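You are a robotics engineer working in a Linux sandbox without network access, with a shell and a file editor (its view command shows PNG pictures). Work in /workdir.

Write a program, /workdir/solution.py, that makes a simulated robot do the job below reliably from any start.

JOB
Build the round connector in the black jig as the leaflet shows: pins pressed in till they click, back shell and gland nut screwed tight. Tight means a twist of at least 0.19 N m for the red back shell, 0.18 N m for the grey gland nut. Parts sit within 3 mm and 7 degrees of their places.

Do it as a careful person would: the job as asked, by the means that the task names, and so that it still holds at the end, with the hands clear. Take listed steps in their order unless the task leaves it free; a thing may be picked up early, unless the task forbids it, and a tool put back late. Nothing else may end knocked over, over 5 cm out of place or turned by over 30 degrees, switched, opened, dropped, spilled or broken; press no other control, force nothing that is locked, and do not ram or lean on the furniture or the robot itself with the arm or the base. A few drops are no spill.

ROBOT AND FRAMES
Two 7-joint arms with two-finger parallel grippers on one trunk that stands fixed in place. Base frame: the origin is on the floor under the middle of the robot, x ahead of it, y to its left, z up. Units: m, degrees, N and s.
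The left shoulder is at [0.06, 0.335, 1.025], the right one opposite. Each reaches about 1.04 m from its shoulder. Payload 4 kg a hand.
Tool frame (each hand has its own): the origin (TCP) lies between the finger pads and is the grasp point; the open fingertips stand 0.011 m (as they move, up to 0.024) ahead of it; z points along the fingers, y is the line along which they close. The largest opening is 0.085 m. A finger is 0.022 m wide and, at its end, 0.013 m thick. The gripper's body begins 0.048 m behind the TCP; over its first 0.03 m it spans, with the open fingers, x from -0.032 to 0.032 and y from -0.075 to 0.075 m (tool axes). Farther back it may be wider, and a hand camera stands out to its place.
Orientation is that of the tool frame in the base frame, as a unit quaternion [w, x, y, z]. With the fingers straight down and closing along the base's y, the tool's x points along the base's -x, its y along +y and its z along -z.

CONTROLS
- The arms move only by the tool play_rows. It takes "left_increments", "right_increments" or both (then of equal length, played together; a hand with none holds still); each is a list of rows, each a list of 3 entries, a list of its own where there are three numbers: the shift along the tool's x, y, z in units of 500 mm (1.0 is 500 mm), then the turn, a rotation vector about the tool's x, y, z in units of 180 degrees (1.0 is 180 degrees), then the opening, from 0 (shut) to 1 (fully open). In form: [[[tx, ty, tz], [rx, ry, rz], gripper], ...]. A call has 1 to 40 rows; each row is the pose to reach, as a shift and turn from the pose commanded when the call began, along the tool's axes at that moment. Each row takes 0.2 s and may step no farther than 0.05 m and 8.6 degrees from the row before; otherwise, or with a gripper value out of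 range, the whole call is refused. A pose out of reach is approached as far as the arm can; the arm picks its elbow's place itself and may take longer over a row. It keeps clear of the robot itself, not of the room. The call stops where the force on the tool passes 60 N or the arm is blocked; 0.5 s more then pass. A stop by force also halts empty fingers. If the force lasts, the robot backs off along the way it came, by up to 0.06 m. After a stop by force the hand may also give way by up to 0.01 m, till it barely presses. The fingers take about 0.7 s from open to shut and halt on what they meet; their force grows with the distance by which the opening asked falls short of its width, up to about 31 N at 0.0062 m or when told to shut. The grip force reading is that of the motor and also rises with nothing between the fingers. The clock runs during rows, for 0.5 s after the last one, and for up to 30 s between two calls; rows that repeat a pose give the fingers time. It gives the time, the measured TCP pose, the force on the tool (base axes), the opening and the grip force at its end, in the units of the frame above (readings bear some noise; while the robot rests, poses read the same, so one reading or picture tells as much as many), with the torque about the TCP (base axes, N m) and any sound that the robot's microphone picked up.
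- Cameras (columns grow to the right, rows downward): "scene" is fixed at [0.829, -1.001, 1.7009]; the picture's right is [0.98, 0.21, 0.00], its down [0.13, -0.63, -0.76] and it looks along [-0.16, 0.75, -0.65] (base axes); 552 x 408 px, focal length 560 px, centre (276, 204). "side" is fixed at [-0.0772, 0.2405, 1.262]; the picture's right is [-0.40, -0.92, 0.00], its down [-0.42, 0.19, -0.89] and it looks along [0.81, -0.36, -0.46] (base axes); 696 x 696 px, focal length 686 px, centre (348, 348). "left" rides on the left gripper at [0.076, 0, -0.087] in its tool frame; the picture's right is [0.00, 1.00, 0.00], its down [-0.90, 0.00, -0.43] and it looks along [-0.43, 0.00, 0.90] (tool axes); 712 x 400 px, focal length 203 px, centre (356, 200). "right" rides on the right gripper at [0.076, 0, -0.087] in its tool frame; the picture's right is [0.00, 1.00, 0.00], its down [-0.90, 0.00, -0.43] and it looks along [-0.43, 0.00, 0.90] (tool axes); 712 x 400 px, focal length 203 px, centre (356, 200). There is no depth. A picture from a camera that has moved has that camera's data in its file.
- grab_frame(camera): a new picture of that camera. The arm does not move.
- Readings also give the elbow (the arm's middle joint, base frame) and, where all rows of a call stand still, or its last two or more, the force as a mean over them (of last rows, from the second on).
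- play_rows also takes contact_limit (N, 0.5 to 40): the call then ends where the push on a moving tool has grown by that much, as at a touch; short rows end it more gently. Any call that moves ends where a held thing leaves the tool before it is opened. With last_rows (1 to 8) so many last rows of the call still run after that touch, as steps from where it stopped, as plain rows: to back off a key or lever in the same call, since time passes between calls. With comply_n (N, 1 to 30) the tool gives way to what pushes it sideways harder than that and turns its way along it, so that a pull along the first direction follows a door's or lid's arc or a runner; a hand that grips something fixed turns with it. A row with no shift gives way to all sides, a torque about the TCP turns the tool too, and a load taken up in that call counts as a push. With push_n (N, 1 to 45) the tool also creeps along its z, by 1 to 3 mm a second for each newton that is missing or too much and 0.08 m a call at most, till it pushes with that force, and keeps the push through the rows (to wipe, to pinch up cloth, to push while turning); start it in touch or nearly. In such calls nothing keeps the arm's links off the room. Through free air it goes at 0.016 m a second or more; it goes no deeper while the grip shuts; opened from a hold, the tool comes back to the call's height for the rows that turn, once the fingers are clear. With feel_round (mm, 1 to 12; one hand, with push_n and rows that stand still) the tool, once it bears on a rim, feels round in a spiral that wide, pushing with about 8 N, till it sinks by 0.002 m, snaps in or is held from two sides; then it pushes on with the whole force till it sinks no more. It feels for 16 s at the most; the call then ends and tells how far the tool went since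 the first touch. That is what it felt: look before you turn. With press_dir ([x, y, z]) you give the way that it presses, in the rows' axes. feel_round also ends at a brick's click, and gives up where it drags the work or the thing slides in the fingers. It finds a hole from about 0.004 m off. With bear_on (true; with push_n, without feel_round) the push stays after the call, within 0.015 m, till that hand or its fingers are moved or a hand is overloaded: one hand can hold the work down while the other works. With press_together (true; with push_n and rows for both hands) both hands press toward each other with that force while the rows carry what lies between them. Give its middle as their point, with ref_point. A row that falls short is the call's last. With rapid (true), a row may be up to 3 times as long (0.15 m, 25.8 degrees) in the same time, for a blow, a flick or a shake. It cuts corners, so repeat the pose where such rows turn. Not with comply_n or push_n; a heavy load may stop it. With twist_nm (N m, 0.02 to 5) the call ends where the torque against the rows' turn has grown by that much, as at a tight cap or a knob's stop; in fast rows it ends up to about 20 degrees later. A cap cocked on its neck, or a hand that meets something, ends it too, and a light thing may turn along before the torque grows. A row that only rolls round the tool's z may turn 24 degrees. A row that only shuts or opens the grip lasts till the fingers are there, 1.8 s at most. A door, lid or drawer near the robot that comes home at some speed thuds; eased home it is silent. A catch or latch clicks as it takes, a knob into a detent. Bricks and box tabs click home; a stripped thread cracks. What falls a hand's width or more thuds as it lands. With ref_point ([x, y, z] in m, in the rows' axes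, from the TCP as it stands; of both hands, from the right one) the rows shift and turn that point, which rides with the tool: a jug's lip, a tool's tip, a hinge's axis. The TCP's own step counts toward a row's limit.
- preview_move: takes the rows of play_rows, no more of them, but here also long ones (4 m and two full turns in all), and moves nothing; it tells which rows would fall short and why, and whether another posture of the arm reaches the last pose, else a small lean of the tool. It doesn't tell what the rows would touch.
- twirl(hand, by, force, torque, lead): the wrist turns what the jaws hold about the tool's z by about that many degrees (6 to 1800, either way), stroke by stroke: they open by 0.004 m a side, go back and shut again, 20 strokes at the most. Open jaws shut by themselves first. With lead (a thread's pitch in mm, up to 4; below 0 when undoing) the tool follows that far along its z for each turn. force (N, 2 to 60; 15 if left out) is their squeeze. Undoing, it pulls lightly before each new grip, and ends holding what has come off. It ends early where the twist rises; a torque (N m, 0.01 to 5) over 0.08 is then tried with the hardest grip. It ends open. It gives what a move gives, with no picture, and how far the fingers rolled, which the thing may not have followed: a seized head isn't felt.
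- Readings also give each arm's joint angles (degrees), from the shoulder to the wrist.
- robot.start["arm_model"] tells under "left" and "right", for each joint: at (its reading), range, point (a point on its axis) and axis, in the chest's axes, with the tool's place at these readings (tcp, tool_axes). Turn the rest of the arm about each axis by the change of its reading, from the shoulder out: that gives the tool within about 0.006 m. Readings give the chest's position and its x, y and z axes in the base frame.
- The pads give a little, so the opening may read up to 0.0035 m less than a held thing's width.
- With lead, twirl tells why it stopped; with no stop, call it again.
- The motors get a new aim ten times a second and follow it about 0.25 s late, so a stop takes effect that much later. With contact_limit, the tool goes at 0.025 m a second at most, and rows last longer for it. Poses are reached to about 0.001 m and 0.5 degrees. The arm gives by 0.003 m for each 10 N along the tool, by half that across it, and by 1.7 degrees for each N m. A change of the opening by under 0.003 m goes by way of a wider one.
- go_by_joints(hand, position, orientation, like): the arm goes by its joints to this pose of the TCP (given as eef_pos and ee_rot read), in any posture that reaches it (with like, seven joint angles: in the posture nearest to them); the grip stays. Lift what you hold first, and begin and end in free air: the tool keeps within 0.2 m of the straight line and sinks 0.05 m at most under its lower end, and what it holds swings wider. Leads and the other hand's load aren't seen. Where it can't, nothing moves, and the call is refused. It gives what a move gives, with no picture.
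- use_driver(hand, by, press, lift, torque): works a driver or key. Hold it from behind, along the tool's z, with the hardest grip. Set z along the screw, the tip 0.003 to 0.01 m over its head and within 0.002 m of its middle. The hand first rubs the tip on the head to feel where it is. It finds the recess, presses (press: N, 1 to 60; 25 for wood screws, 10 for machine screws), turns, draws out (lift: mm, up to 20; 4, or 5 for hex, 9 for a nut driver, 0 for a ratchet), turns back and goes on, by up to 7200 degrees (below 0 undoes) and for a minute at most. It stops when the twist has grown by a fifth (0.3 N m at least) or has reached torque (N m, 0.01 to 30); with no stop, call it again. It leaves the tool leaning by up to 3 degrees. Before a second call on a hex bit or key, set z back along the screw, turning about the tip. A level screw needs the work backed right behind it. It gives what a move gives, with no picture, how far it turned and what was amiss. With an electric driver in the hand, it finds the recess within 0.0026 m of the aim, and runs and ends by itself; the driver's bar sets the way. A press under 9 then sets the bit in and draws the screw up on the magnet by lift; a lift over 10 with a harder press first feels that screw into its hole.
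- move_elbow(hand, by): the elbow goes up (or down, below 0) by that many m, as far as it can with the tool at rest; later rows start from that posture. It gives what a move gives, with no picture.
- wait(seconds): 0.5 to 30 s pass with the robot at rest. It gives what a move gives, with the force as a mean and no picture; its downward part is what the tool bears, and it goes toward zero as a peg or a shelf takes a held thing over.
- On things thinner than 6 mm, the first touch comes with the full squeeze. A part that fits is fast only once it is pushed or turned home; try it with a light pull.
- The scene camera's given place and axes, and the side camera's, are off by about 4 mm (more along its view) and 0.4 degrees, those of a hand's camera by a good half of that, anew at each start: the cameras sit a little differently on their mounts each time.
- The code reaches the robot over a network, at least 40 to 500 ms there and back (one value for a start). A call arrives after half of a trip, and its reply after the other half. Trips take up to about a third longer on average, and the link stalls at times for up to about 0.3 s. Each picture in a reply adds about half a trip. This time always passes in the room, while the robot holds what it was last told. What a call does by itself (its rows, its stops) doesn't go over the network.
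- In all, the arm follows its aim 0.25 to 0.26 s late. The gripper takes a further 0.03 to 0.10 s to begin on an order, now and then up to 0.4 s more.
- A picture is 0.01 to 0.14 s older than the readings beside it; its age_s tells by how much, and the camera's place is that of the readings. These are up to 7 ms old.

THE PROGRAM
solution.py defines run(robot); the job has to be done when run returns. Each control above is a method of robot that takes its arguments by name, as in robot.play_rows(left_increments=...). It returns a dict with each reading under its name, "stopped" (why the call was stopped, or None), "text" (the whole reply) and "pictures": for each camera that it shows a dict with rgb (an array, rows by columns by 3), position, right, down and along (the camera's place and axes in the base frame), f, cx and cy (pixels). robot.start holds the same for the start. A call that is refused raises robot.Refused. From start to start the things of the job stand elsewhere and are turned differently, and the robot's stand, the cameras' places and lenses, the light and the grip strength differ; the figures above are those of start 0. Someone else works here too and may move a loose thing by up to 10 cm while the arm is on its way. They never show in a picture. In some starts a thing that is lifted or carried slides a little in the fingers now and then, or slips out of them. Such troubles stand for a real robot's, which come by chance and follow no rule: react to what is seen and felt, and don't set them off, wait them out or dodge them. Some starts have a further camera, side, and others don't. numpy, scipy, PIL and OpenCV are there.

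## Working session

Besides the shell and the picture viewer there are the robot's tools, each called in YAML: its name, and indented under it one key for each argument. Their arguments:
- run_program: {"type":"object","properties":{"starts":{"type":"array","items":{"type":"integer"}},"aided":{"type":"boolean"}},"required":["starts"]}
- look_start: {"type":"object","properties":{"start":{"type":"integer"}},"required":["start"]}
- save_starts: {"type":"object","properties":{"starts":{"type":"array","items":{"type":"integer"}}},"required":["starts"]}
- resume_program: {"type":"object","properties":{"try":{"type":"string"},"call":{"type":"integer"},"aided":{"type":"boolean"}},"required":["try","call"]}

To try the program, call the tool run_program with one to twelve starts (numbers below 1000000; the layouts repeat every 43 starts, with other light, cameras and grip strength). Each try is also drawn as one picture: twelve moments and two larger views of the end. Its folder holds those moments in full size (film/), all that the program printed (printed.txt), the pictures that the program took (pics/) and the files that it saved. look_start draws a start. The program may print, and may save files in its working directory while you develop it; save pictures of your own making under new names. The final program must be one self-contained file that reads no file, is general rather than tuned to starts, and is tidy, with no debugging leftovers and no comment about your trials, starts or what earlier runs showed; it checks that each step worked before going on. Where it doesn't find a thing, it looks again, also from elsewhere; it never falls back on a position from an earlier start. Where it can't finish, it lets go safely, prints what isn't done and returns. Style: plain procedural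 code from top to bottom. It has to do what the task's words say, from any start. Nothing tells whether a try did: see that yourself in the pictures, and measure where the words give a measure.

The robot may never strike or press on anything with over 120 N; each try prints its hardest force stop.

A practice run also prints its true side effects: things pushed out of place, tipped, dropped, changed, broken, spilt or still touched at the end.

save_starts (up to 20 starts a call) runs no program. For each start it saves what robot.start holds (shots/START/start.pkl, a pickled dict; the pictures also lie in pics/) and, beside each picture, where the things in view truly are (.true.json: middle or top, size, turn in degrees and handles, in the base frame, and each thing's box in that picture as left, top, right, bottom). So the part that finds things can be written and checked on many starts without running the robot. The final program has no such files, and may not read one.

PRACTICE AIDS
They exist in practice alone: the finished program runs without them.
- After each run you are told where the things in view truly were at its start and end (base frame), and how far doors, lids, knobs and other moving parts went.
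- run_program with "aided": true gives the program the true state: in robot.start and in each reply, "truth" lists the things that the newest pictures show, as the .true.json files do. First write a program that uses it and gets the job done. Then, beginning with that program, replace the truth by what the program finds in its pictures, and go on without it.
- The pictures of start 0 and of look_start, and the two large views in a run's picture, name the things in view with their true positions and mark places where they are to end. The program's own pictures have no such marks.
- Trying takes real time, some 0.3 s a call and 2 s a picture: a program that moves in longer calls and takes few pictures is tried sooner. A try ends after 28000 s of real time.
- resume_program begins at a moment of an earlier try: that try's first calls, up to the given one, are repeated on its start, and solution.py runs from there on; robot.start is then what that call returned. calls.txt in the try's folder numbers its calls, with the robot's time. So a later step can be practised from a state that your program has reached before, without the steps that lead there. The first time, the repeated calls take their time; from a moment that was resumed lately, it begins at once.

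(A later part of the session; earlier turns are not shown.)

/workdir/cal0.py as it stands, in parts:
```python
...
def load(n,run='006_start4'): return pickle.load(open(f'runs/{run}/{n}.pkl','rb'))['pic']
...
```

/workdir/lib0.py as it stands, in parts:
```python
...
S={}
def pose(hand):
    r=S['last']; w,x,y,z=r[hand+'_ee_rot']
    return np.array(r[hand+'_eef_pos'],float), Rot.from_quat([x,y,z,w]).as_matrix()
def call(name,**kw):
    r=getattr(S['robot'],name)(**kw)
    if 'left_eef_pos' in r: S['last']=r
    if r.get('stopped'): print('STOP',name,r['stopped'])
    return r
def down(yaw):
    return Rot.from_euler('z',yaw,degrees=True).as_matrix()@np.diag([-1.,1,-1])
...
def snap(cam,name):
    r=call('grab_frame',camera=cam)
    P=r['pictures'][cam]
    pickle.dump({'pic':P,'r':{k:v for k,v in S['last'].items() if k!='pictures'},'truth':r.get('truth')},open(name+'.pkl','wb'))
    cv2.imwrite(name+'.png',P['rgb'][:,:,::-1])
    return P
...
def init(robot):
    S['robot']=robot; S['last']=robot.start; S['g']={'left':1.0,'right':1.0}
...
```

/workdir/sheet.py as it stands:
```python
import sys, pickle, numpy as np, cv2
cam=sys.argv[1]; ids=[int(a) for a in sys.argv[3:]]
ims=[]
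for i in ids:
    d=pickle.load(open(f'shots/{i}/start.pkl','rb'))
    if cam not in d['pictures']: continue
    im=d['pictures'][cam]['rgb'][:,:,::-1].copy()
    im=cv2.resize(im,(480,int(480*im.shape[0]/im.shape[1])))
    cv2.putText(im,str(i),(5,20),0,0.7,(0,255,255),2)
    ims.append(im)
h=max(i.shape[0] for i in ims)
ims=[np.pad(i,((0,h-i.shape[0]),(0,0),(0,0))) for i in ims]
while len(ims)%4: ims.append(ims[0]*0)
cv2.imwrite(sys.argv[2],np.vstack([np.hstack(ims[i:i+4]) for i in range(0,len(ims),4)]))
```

View /workdir/tmp/a.png

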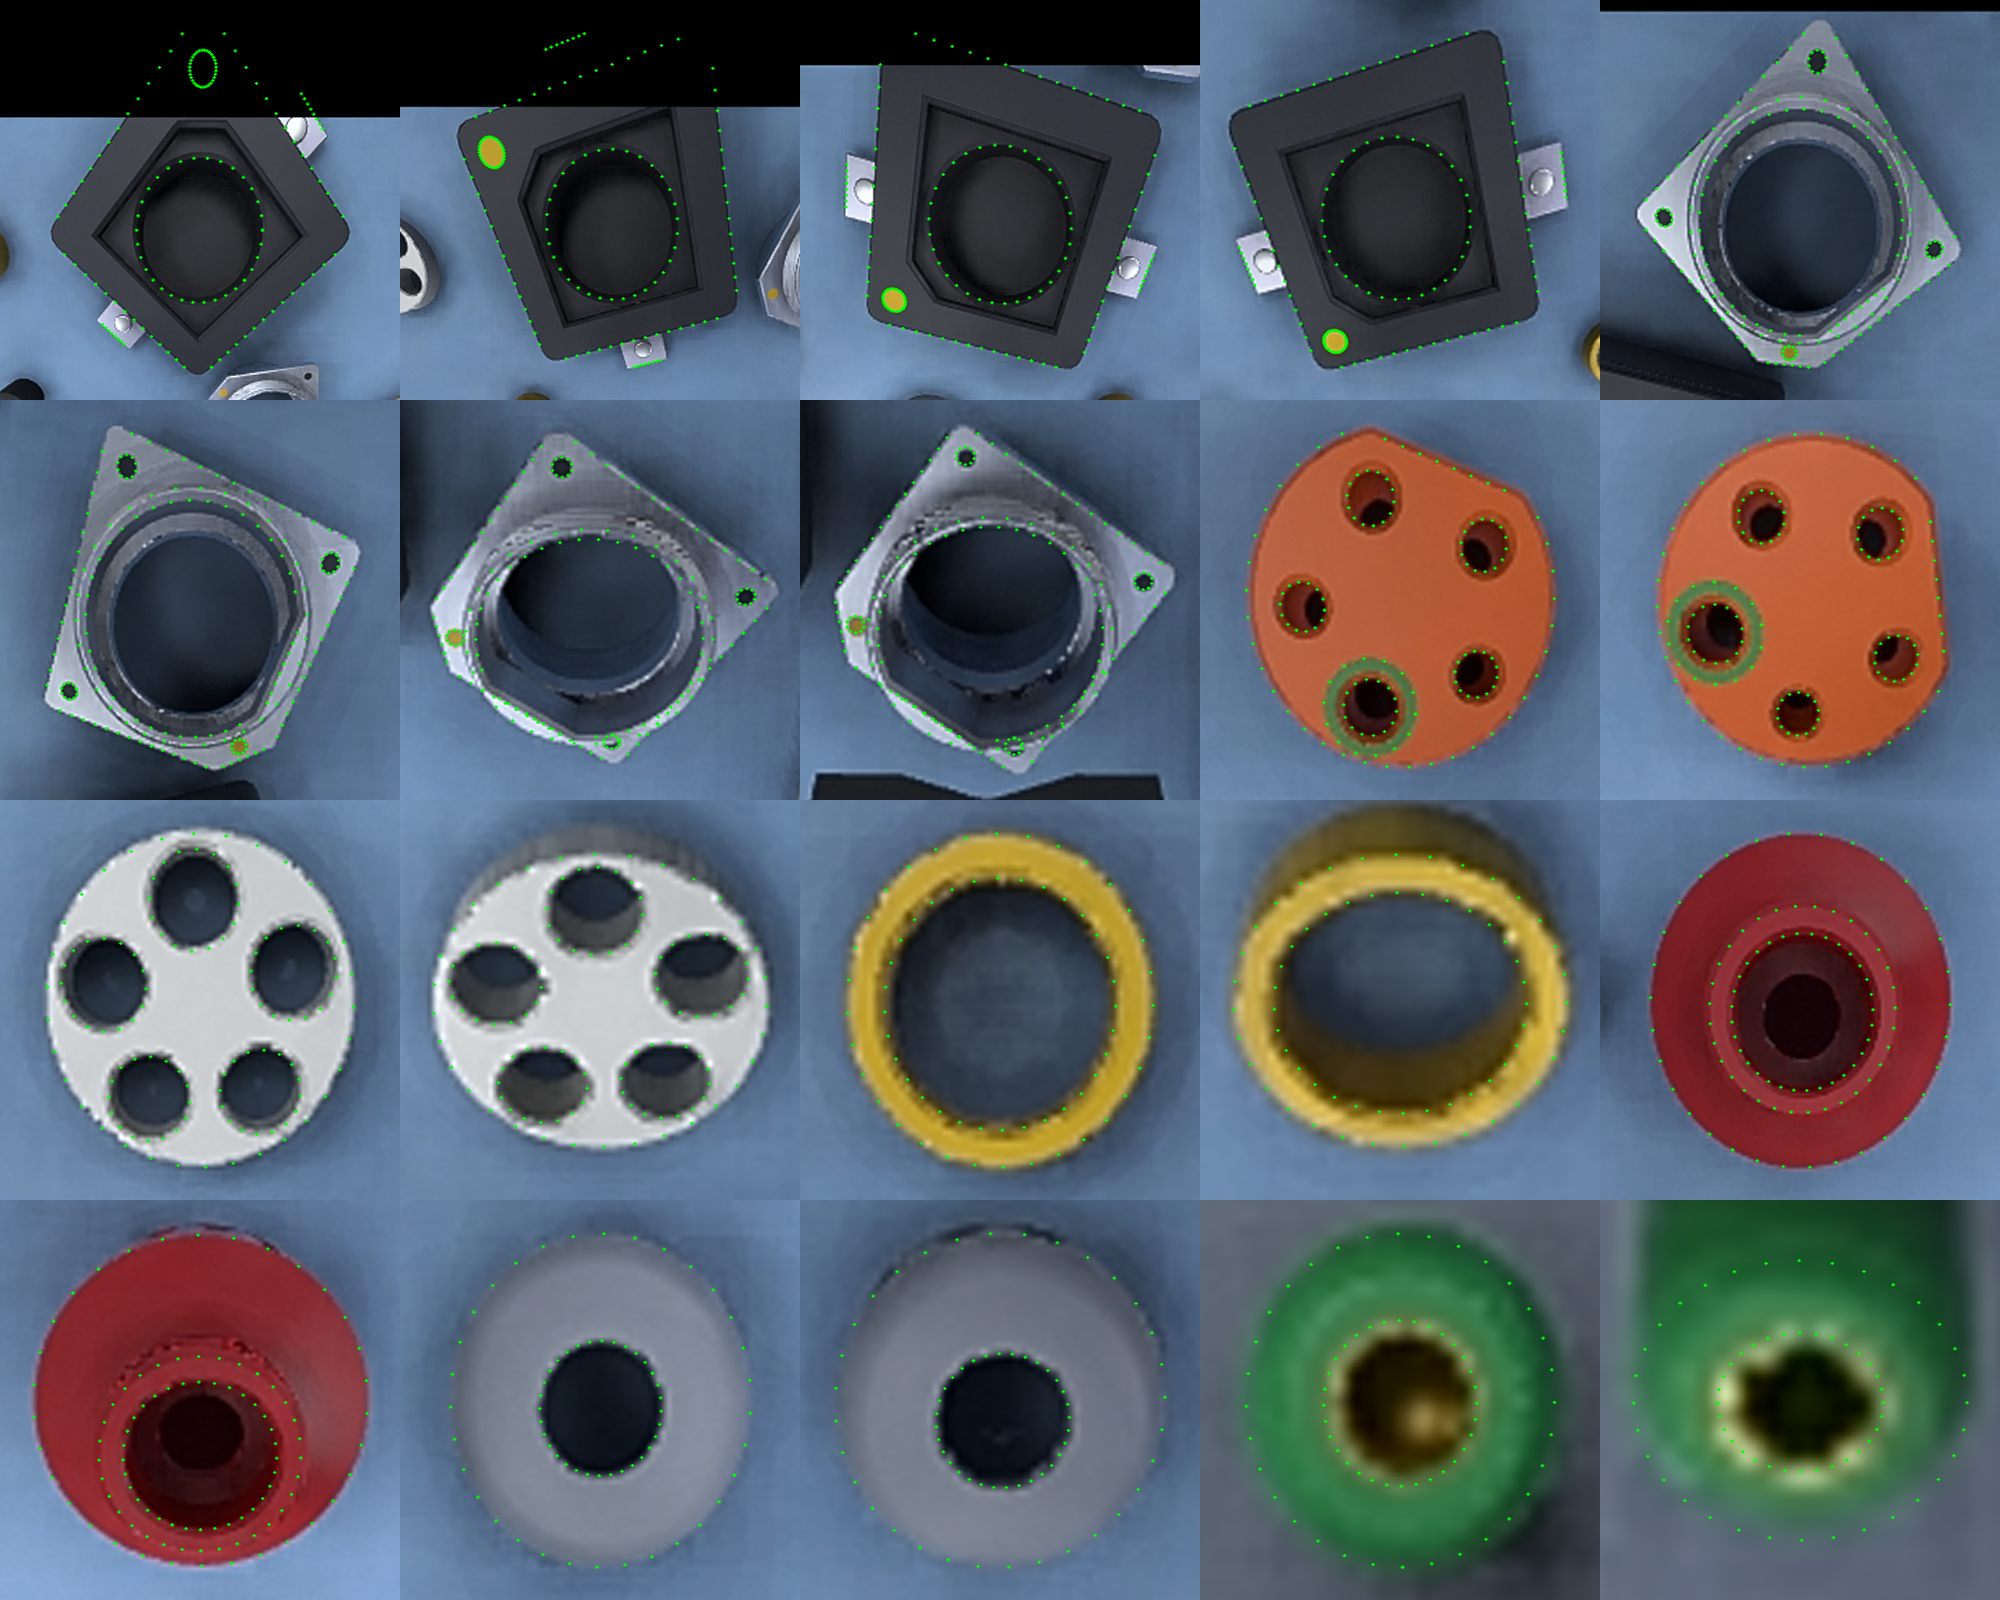

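```bash
cd /workdir; cat > data.py <<'E'
import pickle,glob,json,numpy as np,cv2
np.set_printoptions(precision=3,suppress=True,linewidth=200)
SHORT={'flanged shell':'shell','orange insert':'insert','white pin spacer':'spacer','black rubber seal':'seal','yellow clamp ring':'ring','green earth pin':'green','brass pin':'brass','red back shell':'back','grey gland nut':'nut','pin rack':'rack','leaflet':'leaflet'}
def start(i): return pickle.load(open(f'/workdir/shots/{i}/start.pkl','rb'))
def truth(i):
    T={}
    for f in glob.glob(f'/workdir/shots/{i}/pics/*.true.json'):
        for t in json.load(open(f))['things']:
            if t['name'] in SHORT: T[SHORT[t['name']]]=t
    return T
E
cat > t.py <<'E'
from data import *
def proj(P,X):
    C=np.array([P['right'],P['down'],P['along']]).T; q=(X-P['position'])@C
    return q[:,:2]/q[:,2:]*P['f']+[P['cx']-.5,P['cy']-.5]
SP={'insert':(0,0.026),'spacer':(0,.012),'seal':(0,.015),'ring':(.013,.011),'back':(.02,.058),'nut':(.013,.025),'shell':(.026,.026),'rack':(.015,.05),'green':(0,.063),'brass':(0,.063)}
out={}; tabs=[]
for i in range(40):
    d=start(i);T=truth(i)
    for c,P in d['pictures'].items():
        im=P['rgb'].astype(np.float32)+4; lg=np.log(im)
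        m=(lg[...,2]-lg[...,0]>0.3)&(im[...,2]>70)&(lg[...,2]-lg[...,1]>0.08)
        tab=np.median(lg[m],0); tabs.append(np.r_[np.exp(tab),tab[2]-tab[0],tab[2]-tab[1],m.mean()])
        for n,(r,z) in SP.items():
            if n not in T: continue
            a=np.linspace(0,6.28,8,endpoint=False); X=np.column_stack([T[n]['centre'][0]+r*np.cos(a),T[n]['centre'][1]+r*np.sin(a),0.74+z+0*a])
            uv=np.round(proj(P,X)).astype(int)
            if (uv<0).any() or (uv[:,0]>=im.shape[1]).any() or (uv[:,1]>=im.shape[0]).any(): continue
            if c in('left','right') and uv[:,1].max()>228: continue
            v=np.median(lg[uv[:,1],uv[:,0]],0)-tab
            out.setdefault((n,c in('left','right')),[]).append([v[1],v[0]-v[1],v[2]-v[1]])
print(np.percentile(tabs,[0,5,50,95,100],axis=0))
for k,v in sorted(out.items()):
    p=np.percentile(v,[5,25,50,75,95],axis=0); print(k,len(v),'G',p[:,0].round(2),'R-G',p[:,1].round(2),'B-G',p[:,2].round(2))
E
python3 t.py; python3 sheet.py left tmp/a.png 1 2 3 5 8 9 12 14 19 21 25 26 28 31 34 36
```

```text
[[ 86.    112.    134.      0.311   0.149   0.051]
 [ 95.95  124.85  156.      0.378   0.192   0.105]
 [118.    148.    185.5     0.473   0.23    0.191]
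 [148.2   186.15  236.1     0.56    0.279   0.275]
 [169.    213.    258.      0.604   0.307   0.358]]
('back', False) 80 G [-1.2  -1.06 -0.98 -0.85 -0.71] R-G [0.85 1.02 1.16 1.27 1.38] B-G [-0.15 -0.13 -0.12 -0.1  -0.02]
('back', True) 15 G [-1.17 -1.04 -0.91 -0.83 -0.61] R-G [0.67 1.04 1.17 1.3  1.46] B-G [-0.14 -0.13 -0.1  -0.08 -0.06]
('brass', False) 80 G [-0.96 -0.78 -0.5  -0.18  0.25] R-G [0.16 0.33 0.4  0.45 0.5 ] B-G [-1.48 -1.08 -0.82 -0.56 -0.1 ]
('brass', True) 64 G [-1.19 -0.86 -0.57 -0.27  0.34] R-G [0.31 0.38 0.4  0.45 0.64] B-G [-1.84 -1.23 -1.07 -0.84 -0.56]
('green', False) 80 G [-1.01 -0.74 -0.54 -0.33 -0.08] R-G [-0.82 -0.7  -0.54 -0.35  0.03] B-G [-0.83 -0.76 -0.7  -0.56 -0.12]
('green', True) 73 G [-0.8  -0.51 -0.36 -0.17 -0.04] R-G [-0.88 -0.72 -0.57 -0.38 -0.14] B-G [-0.96 -0.79 -0.74 -0.67 -0.59]
('insert', False) 80 G [-0.61 -0.45 -0.38 -0.3  -0.17] R-G [0.66 0.88 0.94 0.99 1.03] B-G [-1.05 -0.93 -0.81 -0.71 -0.55]
('insert', True) 73 G [-0.52 -0.42 -0.34 -0.3  -0.19] R-G [0.8  0.88 0.94 0.98 1.02] B-G [-1.1  -0.93 -0.8  -0.66 -0.56]
('nut', False) 80 G [-0.19 -0.06 -0.    0.04  0.12] R-G [0.04 0.13 0.17 0.18 0.2 ] B-G [-0.13 -0.12 -0.11 -0.09 -0.05]
('nut', True) 22 G [-0.03  0.03  0.07  0.12  0.2 ] R-G [0.06 0.16 0.18 0.19 0.2 ] B-G [-0.14 -0.13 -0.12 -0.11 -0.07]
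('rack', False) 80 G [-1.03 -0.93 -0.76 -0.52 -0.37] R-G [0.07 0.13 0.16 0.18 0.23] B-G [-0.3  -0.2  -0.16 -0.12 -0.08]
('rack', True) 71 G [-0.79 -0.69 -0.52 -0.33 -0.19] R-G [0.09 0.12 0.13 0.15 0.17] B-G [-0.18 -0.14 -0.12 -0.1  -0.07]
('ring', False) 80 G [-0.54 -0.36 -0.12  0.01  0.1 ] R-G [0.02 0.14 0.27 0.35 0.44] B-G [-1.47 -1.12 -0.66 -0.38 -0.14]
('ring', True) 29 G [-0.49 -0.34 -0.04  0.1   0.27] R-G [0.06 0.26 0.28 0.36 0.4 ] B-G [-1.2  -0.82 -0.62 -0.52 -0.28]
('seal', False) 80 G [-2.55 -1.67 -1.5  -1.   -0.85] R-G [-0.    0.12  0.16  0.2   0.24] B-G [-0.16 -0.13 -0.08 -0.04  0.07]
('seal', True) 29 G [-3.35 -2.25 -1.68 -1.04 -0.84] R-G [0.03 0.11 0.19 0.22 0.24] B-G [-0.22 -0.14 -0.1   0.02  0.08]
('shell', False) 80 G [-0.64 -0.49 -0.36 -0.23 -0.04] R-G [0.06 0.13 0.16 0.18 0.2 ] B-G [-0.13 -0.11 -0.09 -0.06 -0.01]
('shell', True) 61 G [-0.5  -0.32 -0.18 -0.12  0.14] R-G [0.15 0.17 0.18 0.18 0.2 ] B-G [-0.14 -0.12 -0.11 -0.09 -0.07]
('spacer', False) 80 G [-0.46  0.29  0.38  0.45  0.49] R-G [0.2  0.22 0.23 0.24 0.25] B-G [-0.26 -0.23 -0.22 -0.22 -0.21]
('spacer', True) 44 G [0.2  0.36 0.42 0.47 0.53] R-G [0.21 0.22 0.23 0.24 0.24] B-G [-0.24 -0.23 -0.22 -0.21 -0.21]
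```

View /workdir/tmp/a.png

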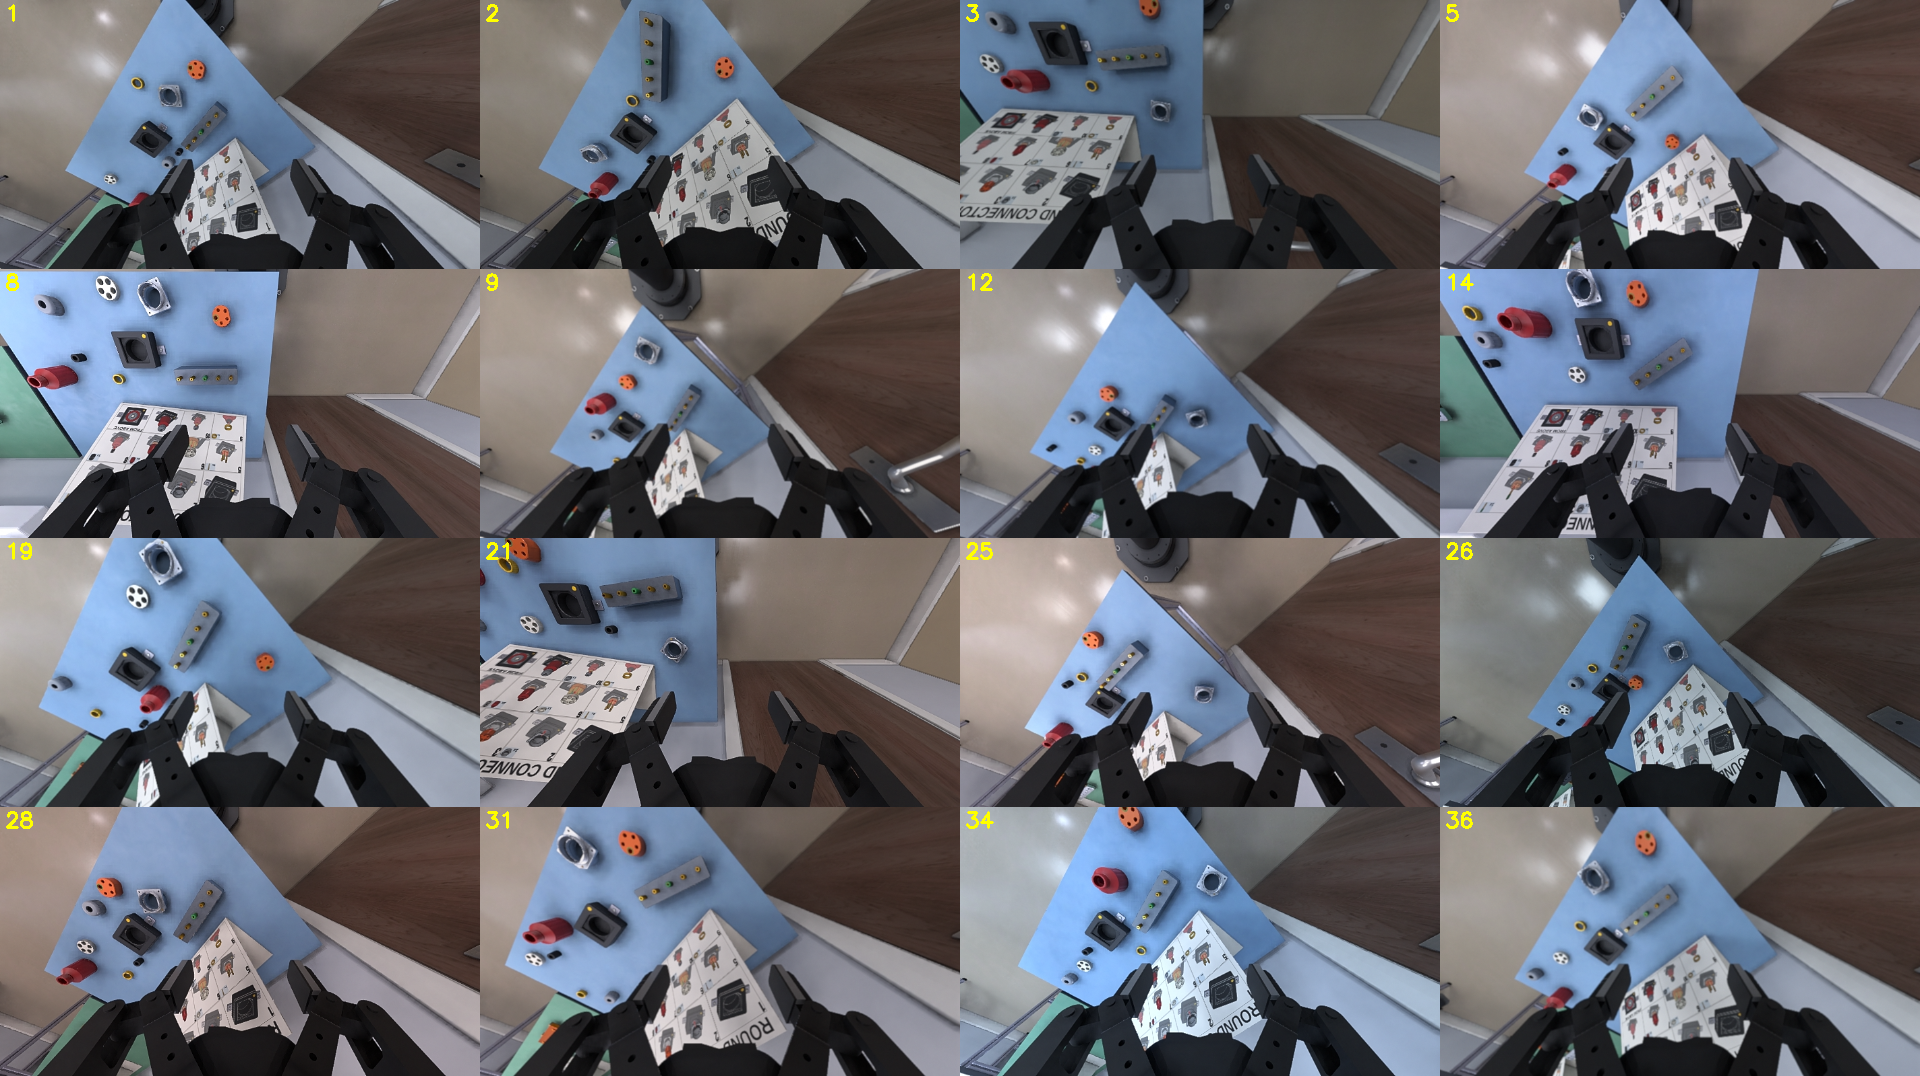

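```bash
cd /workdir; cat > exp1.py <<'E'
np.set_printoptions(precision=2,suppress=True,linewidth=200)
def err(hand,p,R):
    p0,R0=pose(hand); return np.r_[(p0-p)*1000,Rot.from_matrix(R0@R.T).as_rotvec(degrees=True)]
def rows(hand,p,R,g,hold=0,ease=False,**kw):
    p0,R0=pose(hand)
    d=R0.T@(np.array(p)-p0); rv=Rot.from_matrix(R0.T@R).as_rotvec(degrees=True)
    n=int(max(1,np.ceil(np.linalg.norm(d)/0.045),np.ceil(np.linalg.norm(rv)/8)))
    ts=list(np.arange(1,n+1)/n)
    if ease: ts=ts[:-1]+[1-0.4/n,1-0.12/n,1]
    ts+=[1]*hold
    return call('play_rows',**{hand+'_increments':[[list(d*t/0.5),list(rv*t/180),g] for t in ts]},**kw)
def run(robot):
    init(robot)
    h='right'
    for p,yaw,hold,ease in [([0.5,-0.3,0.9],-30,0,0),([0.6,-0.1,0.88],-90,2,0),([0.45,-0.25,0.86],-20,0,1),([0.62,-0.12,0.86],-120,2,1)]:
        p=np.array(p);R=down(yaw); t=S['last']['time_s']
        rows(h,p,R,1.0,hold,ease); print('move',hold,ease,round(S['last']['time_s']-t,1),err(h,p,R))
        for k in range(3):
            call('wait',seconds=0.5); print('  wait',err(h,p,R))
        for k in range(2):
            rows(h,p,R,1.0); print('  fix',err(h,p,R))
            call('wait',seconds=0.5); print('  wait',err(h,p,R))
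    p=np.array([0.68,-0.31,0.80]); R=down(-135)
    rows(h,p+[0,0,0.06],R,1.0,2); rows(h,p,R,1.0,2)
    for g in (1.0,0.7,0.5,0.3,0.12,0):
        rows(h,p-[0,0,0.028],R,g,4)
        w=S['last']['right_width']
        r=rows(h,p-[0,0,0.055],R,g,0,contact_limit=3)
        print(g,w,r['right_eef_pos'],r['right_contact_force'],r['time_s'])
        r=call('wait',seconds=0.5); print('   ',r['right_eef_pos'],r['right_contact_force'],r['right_width'])
        rows(h,p-[0,0,0.028],R,g,1); print('   back',err(h,p-[0,0,0.028],R))
        snap('right',f'open{g}')
    snap('side','side');snap('scene','scene')
    print(r['text'])
E
cat lib0.py exp1.py > solution.py
```

```text
(no output)
```

run_program:
  starts: [4]

```text
start 4: the program ran to its end; ended at 95 s after 66 calls; force stops 0; side effects: none; picture: runs/007_start4/film.png
truly, at the start (base frame, m): flanged shell middle [0.7, -0.061, 0.759], turned 9.0 degrees; orange insert middle [0.459, -0.075, 0.753], turned 151.0 degrees; white pin spacer middle [0.517, -0.167, 0.746], turned 125.0 degrees; black rubber seal middle [0.695, -0.208, 0.751], turned -112.0 degrees; yellow clamp ring middle [0.612, -0.212, 0.746], turned 95.0 degrees; green earth pin middle [0.5, 0.056, 0.777], turned -15.0 degrees; brass pin middle [0.434, 0.073, 0.778], turned -15.0 degrees; brass pin middle [0.467, 0.064, 0.778], turned -15.0 degrees; brass pin middle [0.533, 0.047, 0.778], turned -15.0 degrees; brass pin middle [0.566, 0.038, 0.778], turned -15.0 degrees; red back shell middle [0.774, -0.322, 0.778], turned 61.0 degrees; grey gland nut middle [0.786, -0.143, 0.753], turned -115.0 degrees; pin rack middle [0.5, 0.056, 0.765], turned -15.0 degrees; leaflet middle [0.797, 0.065, 0.873], turned -45.0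 degrees
truly, at the end (base frame, m): flanged shell middle [0.7, -0.061, 0.759], turned 9.0 degrees; orange insert middle [0.459, -0.075, 0.753], turned 151.0 degrees; white pin spacer middle [0.517, -0.167, 0.746], turned 125.0 degrees; black rubber seal middle [0.695, -0.208, 0.751], turned -112.0 degrees; yellow clamp ring middle [0.612, -0.212, 0.746], turned 95.0 degrees; green earth pin middle [0.5, 0.056, 0.777], turned -15.0 degrees; brass pin middle [0.434, 0.073, 0.778], turned -15.0 degrees; brass pin middle [0.467, 0.064, 0.778], turned -15.0 degrees; brass pin middle [0.533, 0.047, 0.778], turned -15.0 degrees; brass pin middle [0.566, 0.038, 0.778], turned -15.0 degrees; red back shell middle [0.774, -0.322, 0.778], turned 61.0 degrees; grey gland nut middle [0.786, -0.143, 0.753], turned -115.0 degrees; pin rack middle [0.5, 0.056, 0.765], turned -15.0 degrees; leaflet middle [0.797, 0.065, 0.873], turned -45.0 degrees
  back [-0.5   0.7   0.3  -0.04  0.11 -0.23]
STOP play_rows stopped in row 1 (right hand): the force on the tool changed by as much as was asked; the commanded pose now lies on the row's line, as far along as the tool got
0.7 0.059 [0.6798, -0.3105, 0.759] [1.0, -0.3, 1.2] 63.3
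    [0.6798, -0.3106, 0.7591] [0.4, 0.0, -0.5] 0.059
   back [ 1.8   0.4  -0.8   0.    0.   -0.23]
STOP play_rows stopped in row 1 (right hand): the force on the tool changed by as much as was asked; the commanded pose now lies on the row's line, as far along as the tool got
0.5 0.0422 [0.6799, -0.3104, 0.7622] [-0.6, 0.0, 1.1] 70.1
    [0.68, -0.3103, 0.7622] [-0.9, -0.3, 0.3] 0.0422
   back [ 0.3   0.9  -0.4   0.06  0.15 -0.23]
STOP play_rows stopped in row 1 (right hand): the force on the tool changed by as much as was asked; the commanded pose now lies on the row's line, as far along as the tool got
0.3 0.025 [0.6793, -0.3106, 0.7639] [-0.1, -0.3, 1.3] 76.8
    [0.6795, -0.3106, 0.7639] [0.4, 0.1, 0.4] 0.025
   back [ 0.9  -0.5   0.7   0.13 -0.32  0.18]
STOP play_rows stopped in row 1 (right hand): the force on the tool changed by as much as was asked; the commanded pose now lies on the row's line, as far along as the tool got
0.12 0.0101 [0.6801, -0.3102, 0.7644] [-0.6, -0.6, 0.3] 83.5
    [0.6802, -0.3101, 0.7644] [-0.1, 0.5, -0.6] 0.0101
   back [-0.4  -0.3  -1.3   0.13 -0.32  0.03]
STOP play_rows stopped in row 1 (right hand): the force on the tool changed by as much as was asked; the commanded pose now lies on the row's line, as far along as the tool got
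0 0.0 [0.6805, -0.31, 0.764] [0.3, -0.4, 0.9] 90.3
    [0.6797, -0.3101, 0.7641] [0.0, -0.7, -0.4] 0.0
   back [0.2  1.3  0.   0.06 0.15 0.03]
time_s: 91.7
left_eef_pos: [0.4224, 0.1813, 1.0686]
left_ee_rot: [0.0, 0.0, 1.0, 0.0]
left_contact_force: [-0.1, -0.5, 0.7]
left_mean force: [-0.01, -0.21, -0.03]
left_wrist_torque: [0.03, 0.01, -0.03]
left_width: 0.0854
left_grasp_force: 0.1
left_joint angles: [-7.7, 15.0, -39.0, 88.4, 9.5, 79.9, 148.0]
left_elbow: [0.1627, 0.3518, 1.4302]
right_eef_pos: [0.6797, -0.3101, 0.7641]
right_ee_rot: [-0.001, 0.924, 0.383, -0.001]
right_contact_force: [0.0, -0.7, -0.4]
right_mean force: [-0.19, -0.32, -0.05]
right_wrist_torque: [-0.01, -0.02, -0.01]
right_width: 0.0
right_grasp_force: 22.8
right_joint angles: [-1.4, 58.6, -6.8, 64.8, 6.9, 57.0, 39.2]
right_elbow: [0.4177, -0.3463, 1.2466]
chest position: [0.0001, 0.0, 1.0248]
chest axes: [[1.0, 0.0, 0.0], [0.0, 1.0, 0.0], [0.0, 0.0, 1.0]]
```

```bash
cd /workdir; head -n 48 runs/007_start4/printed.txt
```

```text
move 0 0 1.6 [ 1.5  -1.3   0.6   0.22 -0.06 -0.02]
  wait [ 1.5  -1.6   0.9   0.08 -0.14  0.2 ]
  wait [ 1.5  -1.6   0.8   0.22 -0.06  0.2 ]
  wait [ 1.5  -1.6   0.8   0.22 -0.06  0.2 ]
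  fix [-0.2   0.3   0.7  -0.05  0.25 -0.27]
  wait [-0.5  -0.1   0.5  -0.08  0.14 -0.13]
  fix [-0.8   0.9  -0.9  -0.08  0.14 -0.13]
  wait [-0.7   0.9  -0.8  -0.08  0.14 -0.13]
move 2 0 2.9 [-3.5   0.4  -1.1   0.   -0.16 -0.  ]
  wait [-3.5   0.6  -1.1   0.   -0.16  0.08]
  wait [-3.5   0.6  -1.1   0.   -0.16  0.08]
  wait [-3.5   0.6  -1.1   0.   -0.16  0.08]
  fix [ 0.6   0.1   0.6   0.   -0.16  0.08]
  wait [ 0.7  -0.5   0.5   0.   -0.16  0.08]
  fix [ 0.7  -0.5   0.5   0.   -0.16  0.08]
  wait [ 0.7  -0.5   0.5   0.   -0.16  0.08]
move 0 1 3.1 [ 0.4   1.1   1.1  -0.07  0.25 -0.04]
  wait [ 0.4   1.3   0.9   0.06  0.34 -0.15]
  wait [ 0.4   1.3   1.    0.06  0.34 -0.15]
  wait [ 0.4   1.3   1.    0.06  0.34 -0.15]
  fix [-0.5   0.2  -1.3   0.09 -0.13 -0.04]
  wait [-0.2   0.1  -0.9   0.21 -0.15 -0.04]
  fix [ 0.2  -0.6   0.2  -0.54  0.21 -0.04]
  wait [ 0.4  -0.4   0.4  -0.56  0.1  -0.04]
move 2 1 4.3 [ 0.6   1.3   1.7   0.21 -0.14  0.1 ]
  wait [ 0.6   1.3   1.8   0.21 -0.14  0.1 ]
  wait [ 0.6   1.3   1.8   0.21 -0.14  0.1 ]
  wait [ 0.6   1.3   1.8   0.21 -0.14  0.1 ]
  fix [-0.1  -0.2  -0.6   0.08  0.31  0.1 ]
  wait [ 0.   -0.1  -0.5   0.08  0.31  0.1 ]
  fix [ 0.4  -0.2   0.3  -0.04 -0.16  0.  ]
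  wait [ 0.2  -0.6   0.   -0.04 -0.16  0.  ]
STOP play_rows stopped in row 1 (right hand): the force on the tool changed by as much as was asked; the commanded pose now lies on the row's line, as far along as the tool got
1.0 0.0853 [0.6813, -0.3095, 0.7509] [0.0, -0.3, 0.8] 56.3
    [0.6813, -0.3095, 0.7509] [-0.5, -0.2, 2.4] 0.0853
   back [-0.5   0.7   0.3  -0.04  0.11 -0.23]
STOP play_rows stopped in row 1 (right hand): the force on the tool changed by as much as was asked; the commanded pose now lies on the row's line, as far along as the tool got
0.7 0.059 [0.6798, -0.3105, 0.759] [1.0, -0.3, 1.2] 63.3
    [0.6798, -0.3106, 0.7591] [0.4, 0.0, -0.5] 0.059
   back [ 1.8   0.4  -0.8   0.    0.   -0.23]
STOP play_rows stopped in row 1 (right hand): the force on the tool changed by as much as was asked; the commanded pose now lies on the row's line, as far along as the tool got
0.5 0.0422 [0.6799, -0.3104, 0.7622] [-0.6, 0.0, 1.1] 70.1
    [0.68, -0.3103, 0.7622] [-0.9, -0.3, 0.3] 0.0422
   back [ 0.3   0.9  -0.4   0.06  0.15 -0.23]
STOP play_rows stopped in row 1 (right hand): the force on the tool changed by as much as was asked; the commanded pose now lies on the row's line, as far along as the tool got
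0.3 0.025 [0.6793, -0.3106, 0.7639] [-0.1, -0.3, 1.3] 76.8
    [0.6795, -0.3106, 0.7639] [0.4, 0.1, 0.4] 0.025
   back [ 0.9  -0.5   0.7   0.13 -0.32  0.18]
```

```bash
cd /workdir; cat > t.py <<'E'
from data import *
from scipy.spatial.transform import Rotation as Rot
def ortho(P,p,R,ax):
    a,z=np.meshgrid(np.arange(-0.14,0.14,0.0005),np.arange(-0.36,0.04,0.0005))
    X=p+a[...,None]*R[:,ax]+z[...,None]*R[:,2]
    C=np.array([P['right'],P['down'],P['along']]).T; q=(X-P['position'])@C
    uv=(q[...,:2]/q[...,2:]*P['f']+[P['cx']-.5,P['cy']-.5]).astype(np.float32)
    im=cv2.remap(P['rgb'][:,:,::-1].copy(),uv[...,0],uv[...,1],cv2.INTER_CUBIC); im=(255*(im/255)**0.7).astype(np.uint8)
    im[::40,::4]=(0,255,255); im[::4,::40]=(0,255,255); im[720,::2]=(0,0,255); im[::2,280]=(0,0,255)
    return im
c=[]
for i in range(40):
    d=start(i)
    for h in('left','right'):
        for k in('side','scene'):
            P=d['pictures'][k]; p=np.array(d[h+'_eef_pos']); v=p-[0,0,-0.1]-P['position']; dist=np.linalg.norm(v); v/=dist
            C=np.array([P['right'],P['down'],P['along']]).T; q=(p+[0,0,0.18]-P['position'])@C
            if abs(q[0]/q[2]*P['f'])<P['cx']-80 and abs(q[1]/q[2]*P['f'])<P['cy']-20: c.append((abs(v[1]),abs(v[0]),i,h,k))
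R=np.diag([-1.,1,-1]); O=[]
for s in sorted(c)[-2:]: d=start(s[2]); O.append(ortho(d['pictures'][s[4]],np.array(d[s[3]+'_eef_pos']),R,0)); print(s)
for s in sorted(c,key=lambda s:s[1])[-1:]: d=start(s[2]); O.append(ortho(d['pictures'][s[4]],np.array(d[s[3]+'_eef_pos']),R,1)); print(s)
cv2.imwrite('tmp/a.png',np.hstack(O))
ims=[cv2.imread(f'runs/007_start4/open{g}.png')[150:,100:612] for g in (1.0,0.7,0.5,0.3,0.12,0)]
ims=[(255*(im/255)**0.6).astype(np.uint8) for im in ims]
cv2.imwrite('tmp/b.png',np.vstack([np.hstack(ims[:3]),np.hstack(ims[3:])]))
E
python3 t.py
```

```text
(np.float64(0.998767311175193), np.float64(0.04663162603930565), 17, 'right', 'side')
(np.float64(0.9998719015800458), np.float64(0.014941138210398885), 36, 'left', 'side')
(np.float64(0.18837950260200736), np.float64(0.9796777789058411), 30, 'left', 'side')
```

View /workdir/tmp/a.png

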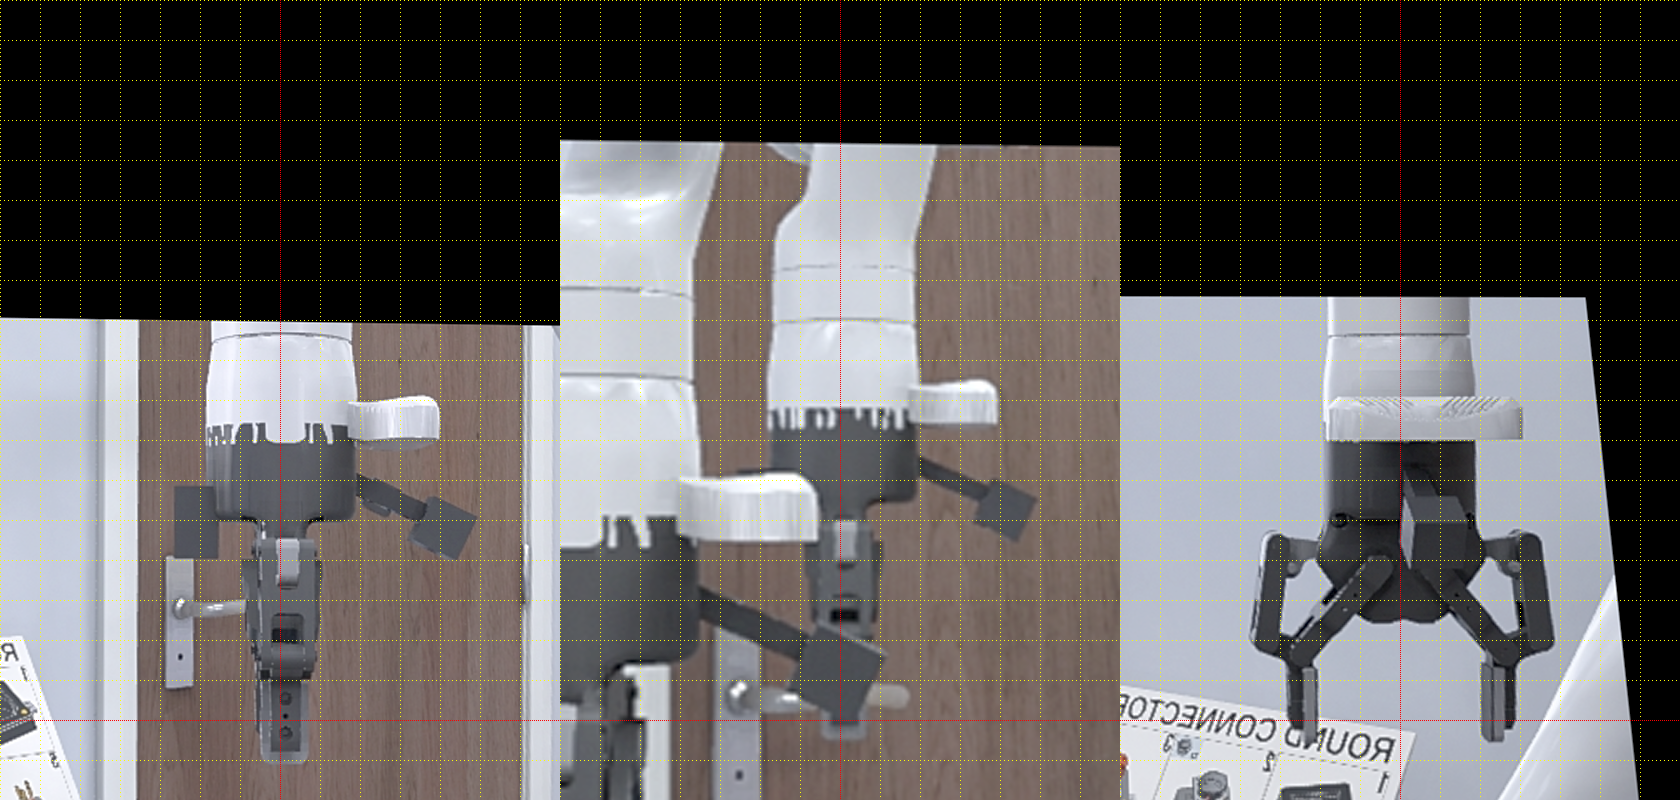

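View /workdir/tmp/b.png

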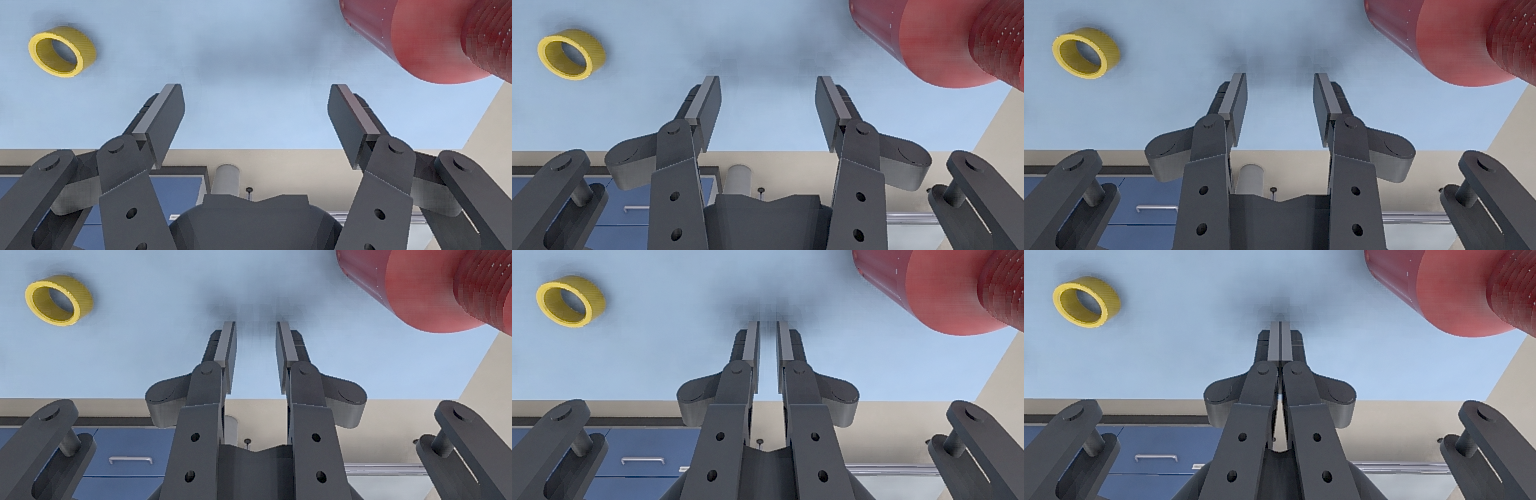

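```bash
cd /workdir; cat > t.py <<'E'
from data import *
def proj(P,X):
    C=np.array([P['right'],P['down'],P['along']]).T; q=(X-P['position'])@C
    return q[:,:2]/q[:,2:]*P['f']+[P['cx']-.5,P['cy']-.5]
O=[]
for i,c in [(4,'side'),(4,'scene'),(1,'side'),(3,'left'),(6,'scene'),(19,'left')]:
    d=start(i);T=truth(i)['leaflet'];P=d['pictures'][c]
    y=np.radians(T['yaw']);u=np.array([np.cos(y),np.sin(y),0]);b=np.array([-u[1],u[0],0]);o=np.array(T['centre']);o[2]=0.74
    im=cv2.resize(P['rgb'][:,:,::-1],None,fx=2,fy=2,interpolation=cv2.INTER_CUBIC)
    for s in(-.21,.21):
        for (v,z) in [(-.0965,0),(0.04,.265),(.0965,0)]:
            q=proj(P,(o+u*s+b*v+[0,0,z])[None])[0]*2+.5; cv2.circle(im,(int(q[0]),int(q[1])),3,(0,0,255),-1)
    q=proj(P,(o+[0,0,.1])[None])[0]*2
    O.append(cv2.resize(cv2.getRectSubPix(im,(900,800),(float(q[0]),float(q[1]))),(600,533)))
cv2.imwrite('tmp/a.png',np.vstack([np.hstack(O[:3]),np.hstack(O[3:])]))
E
python3 t.py
```

```text
(no output)
```

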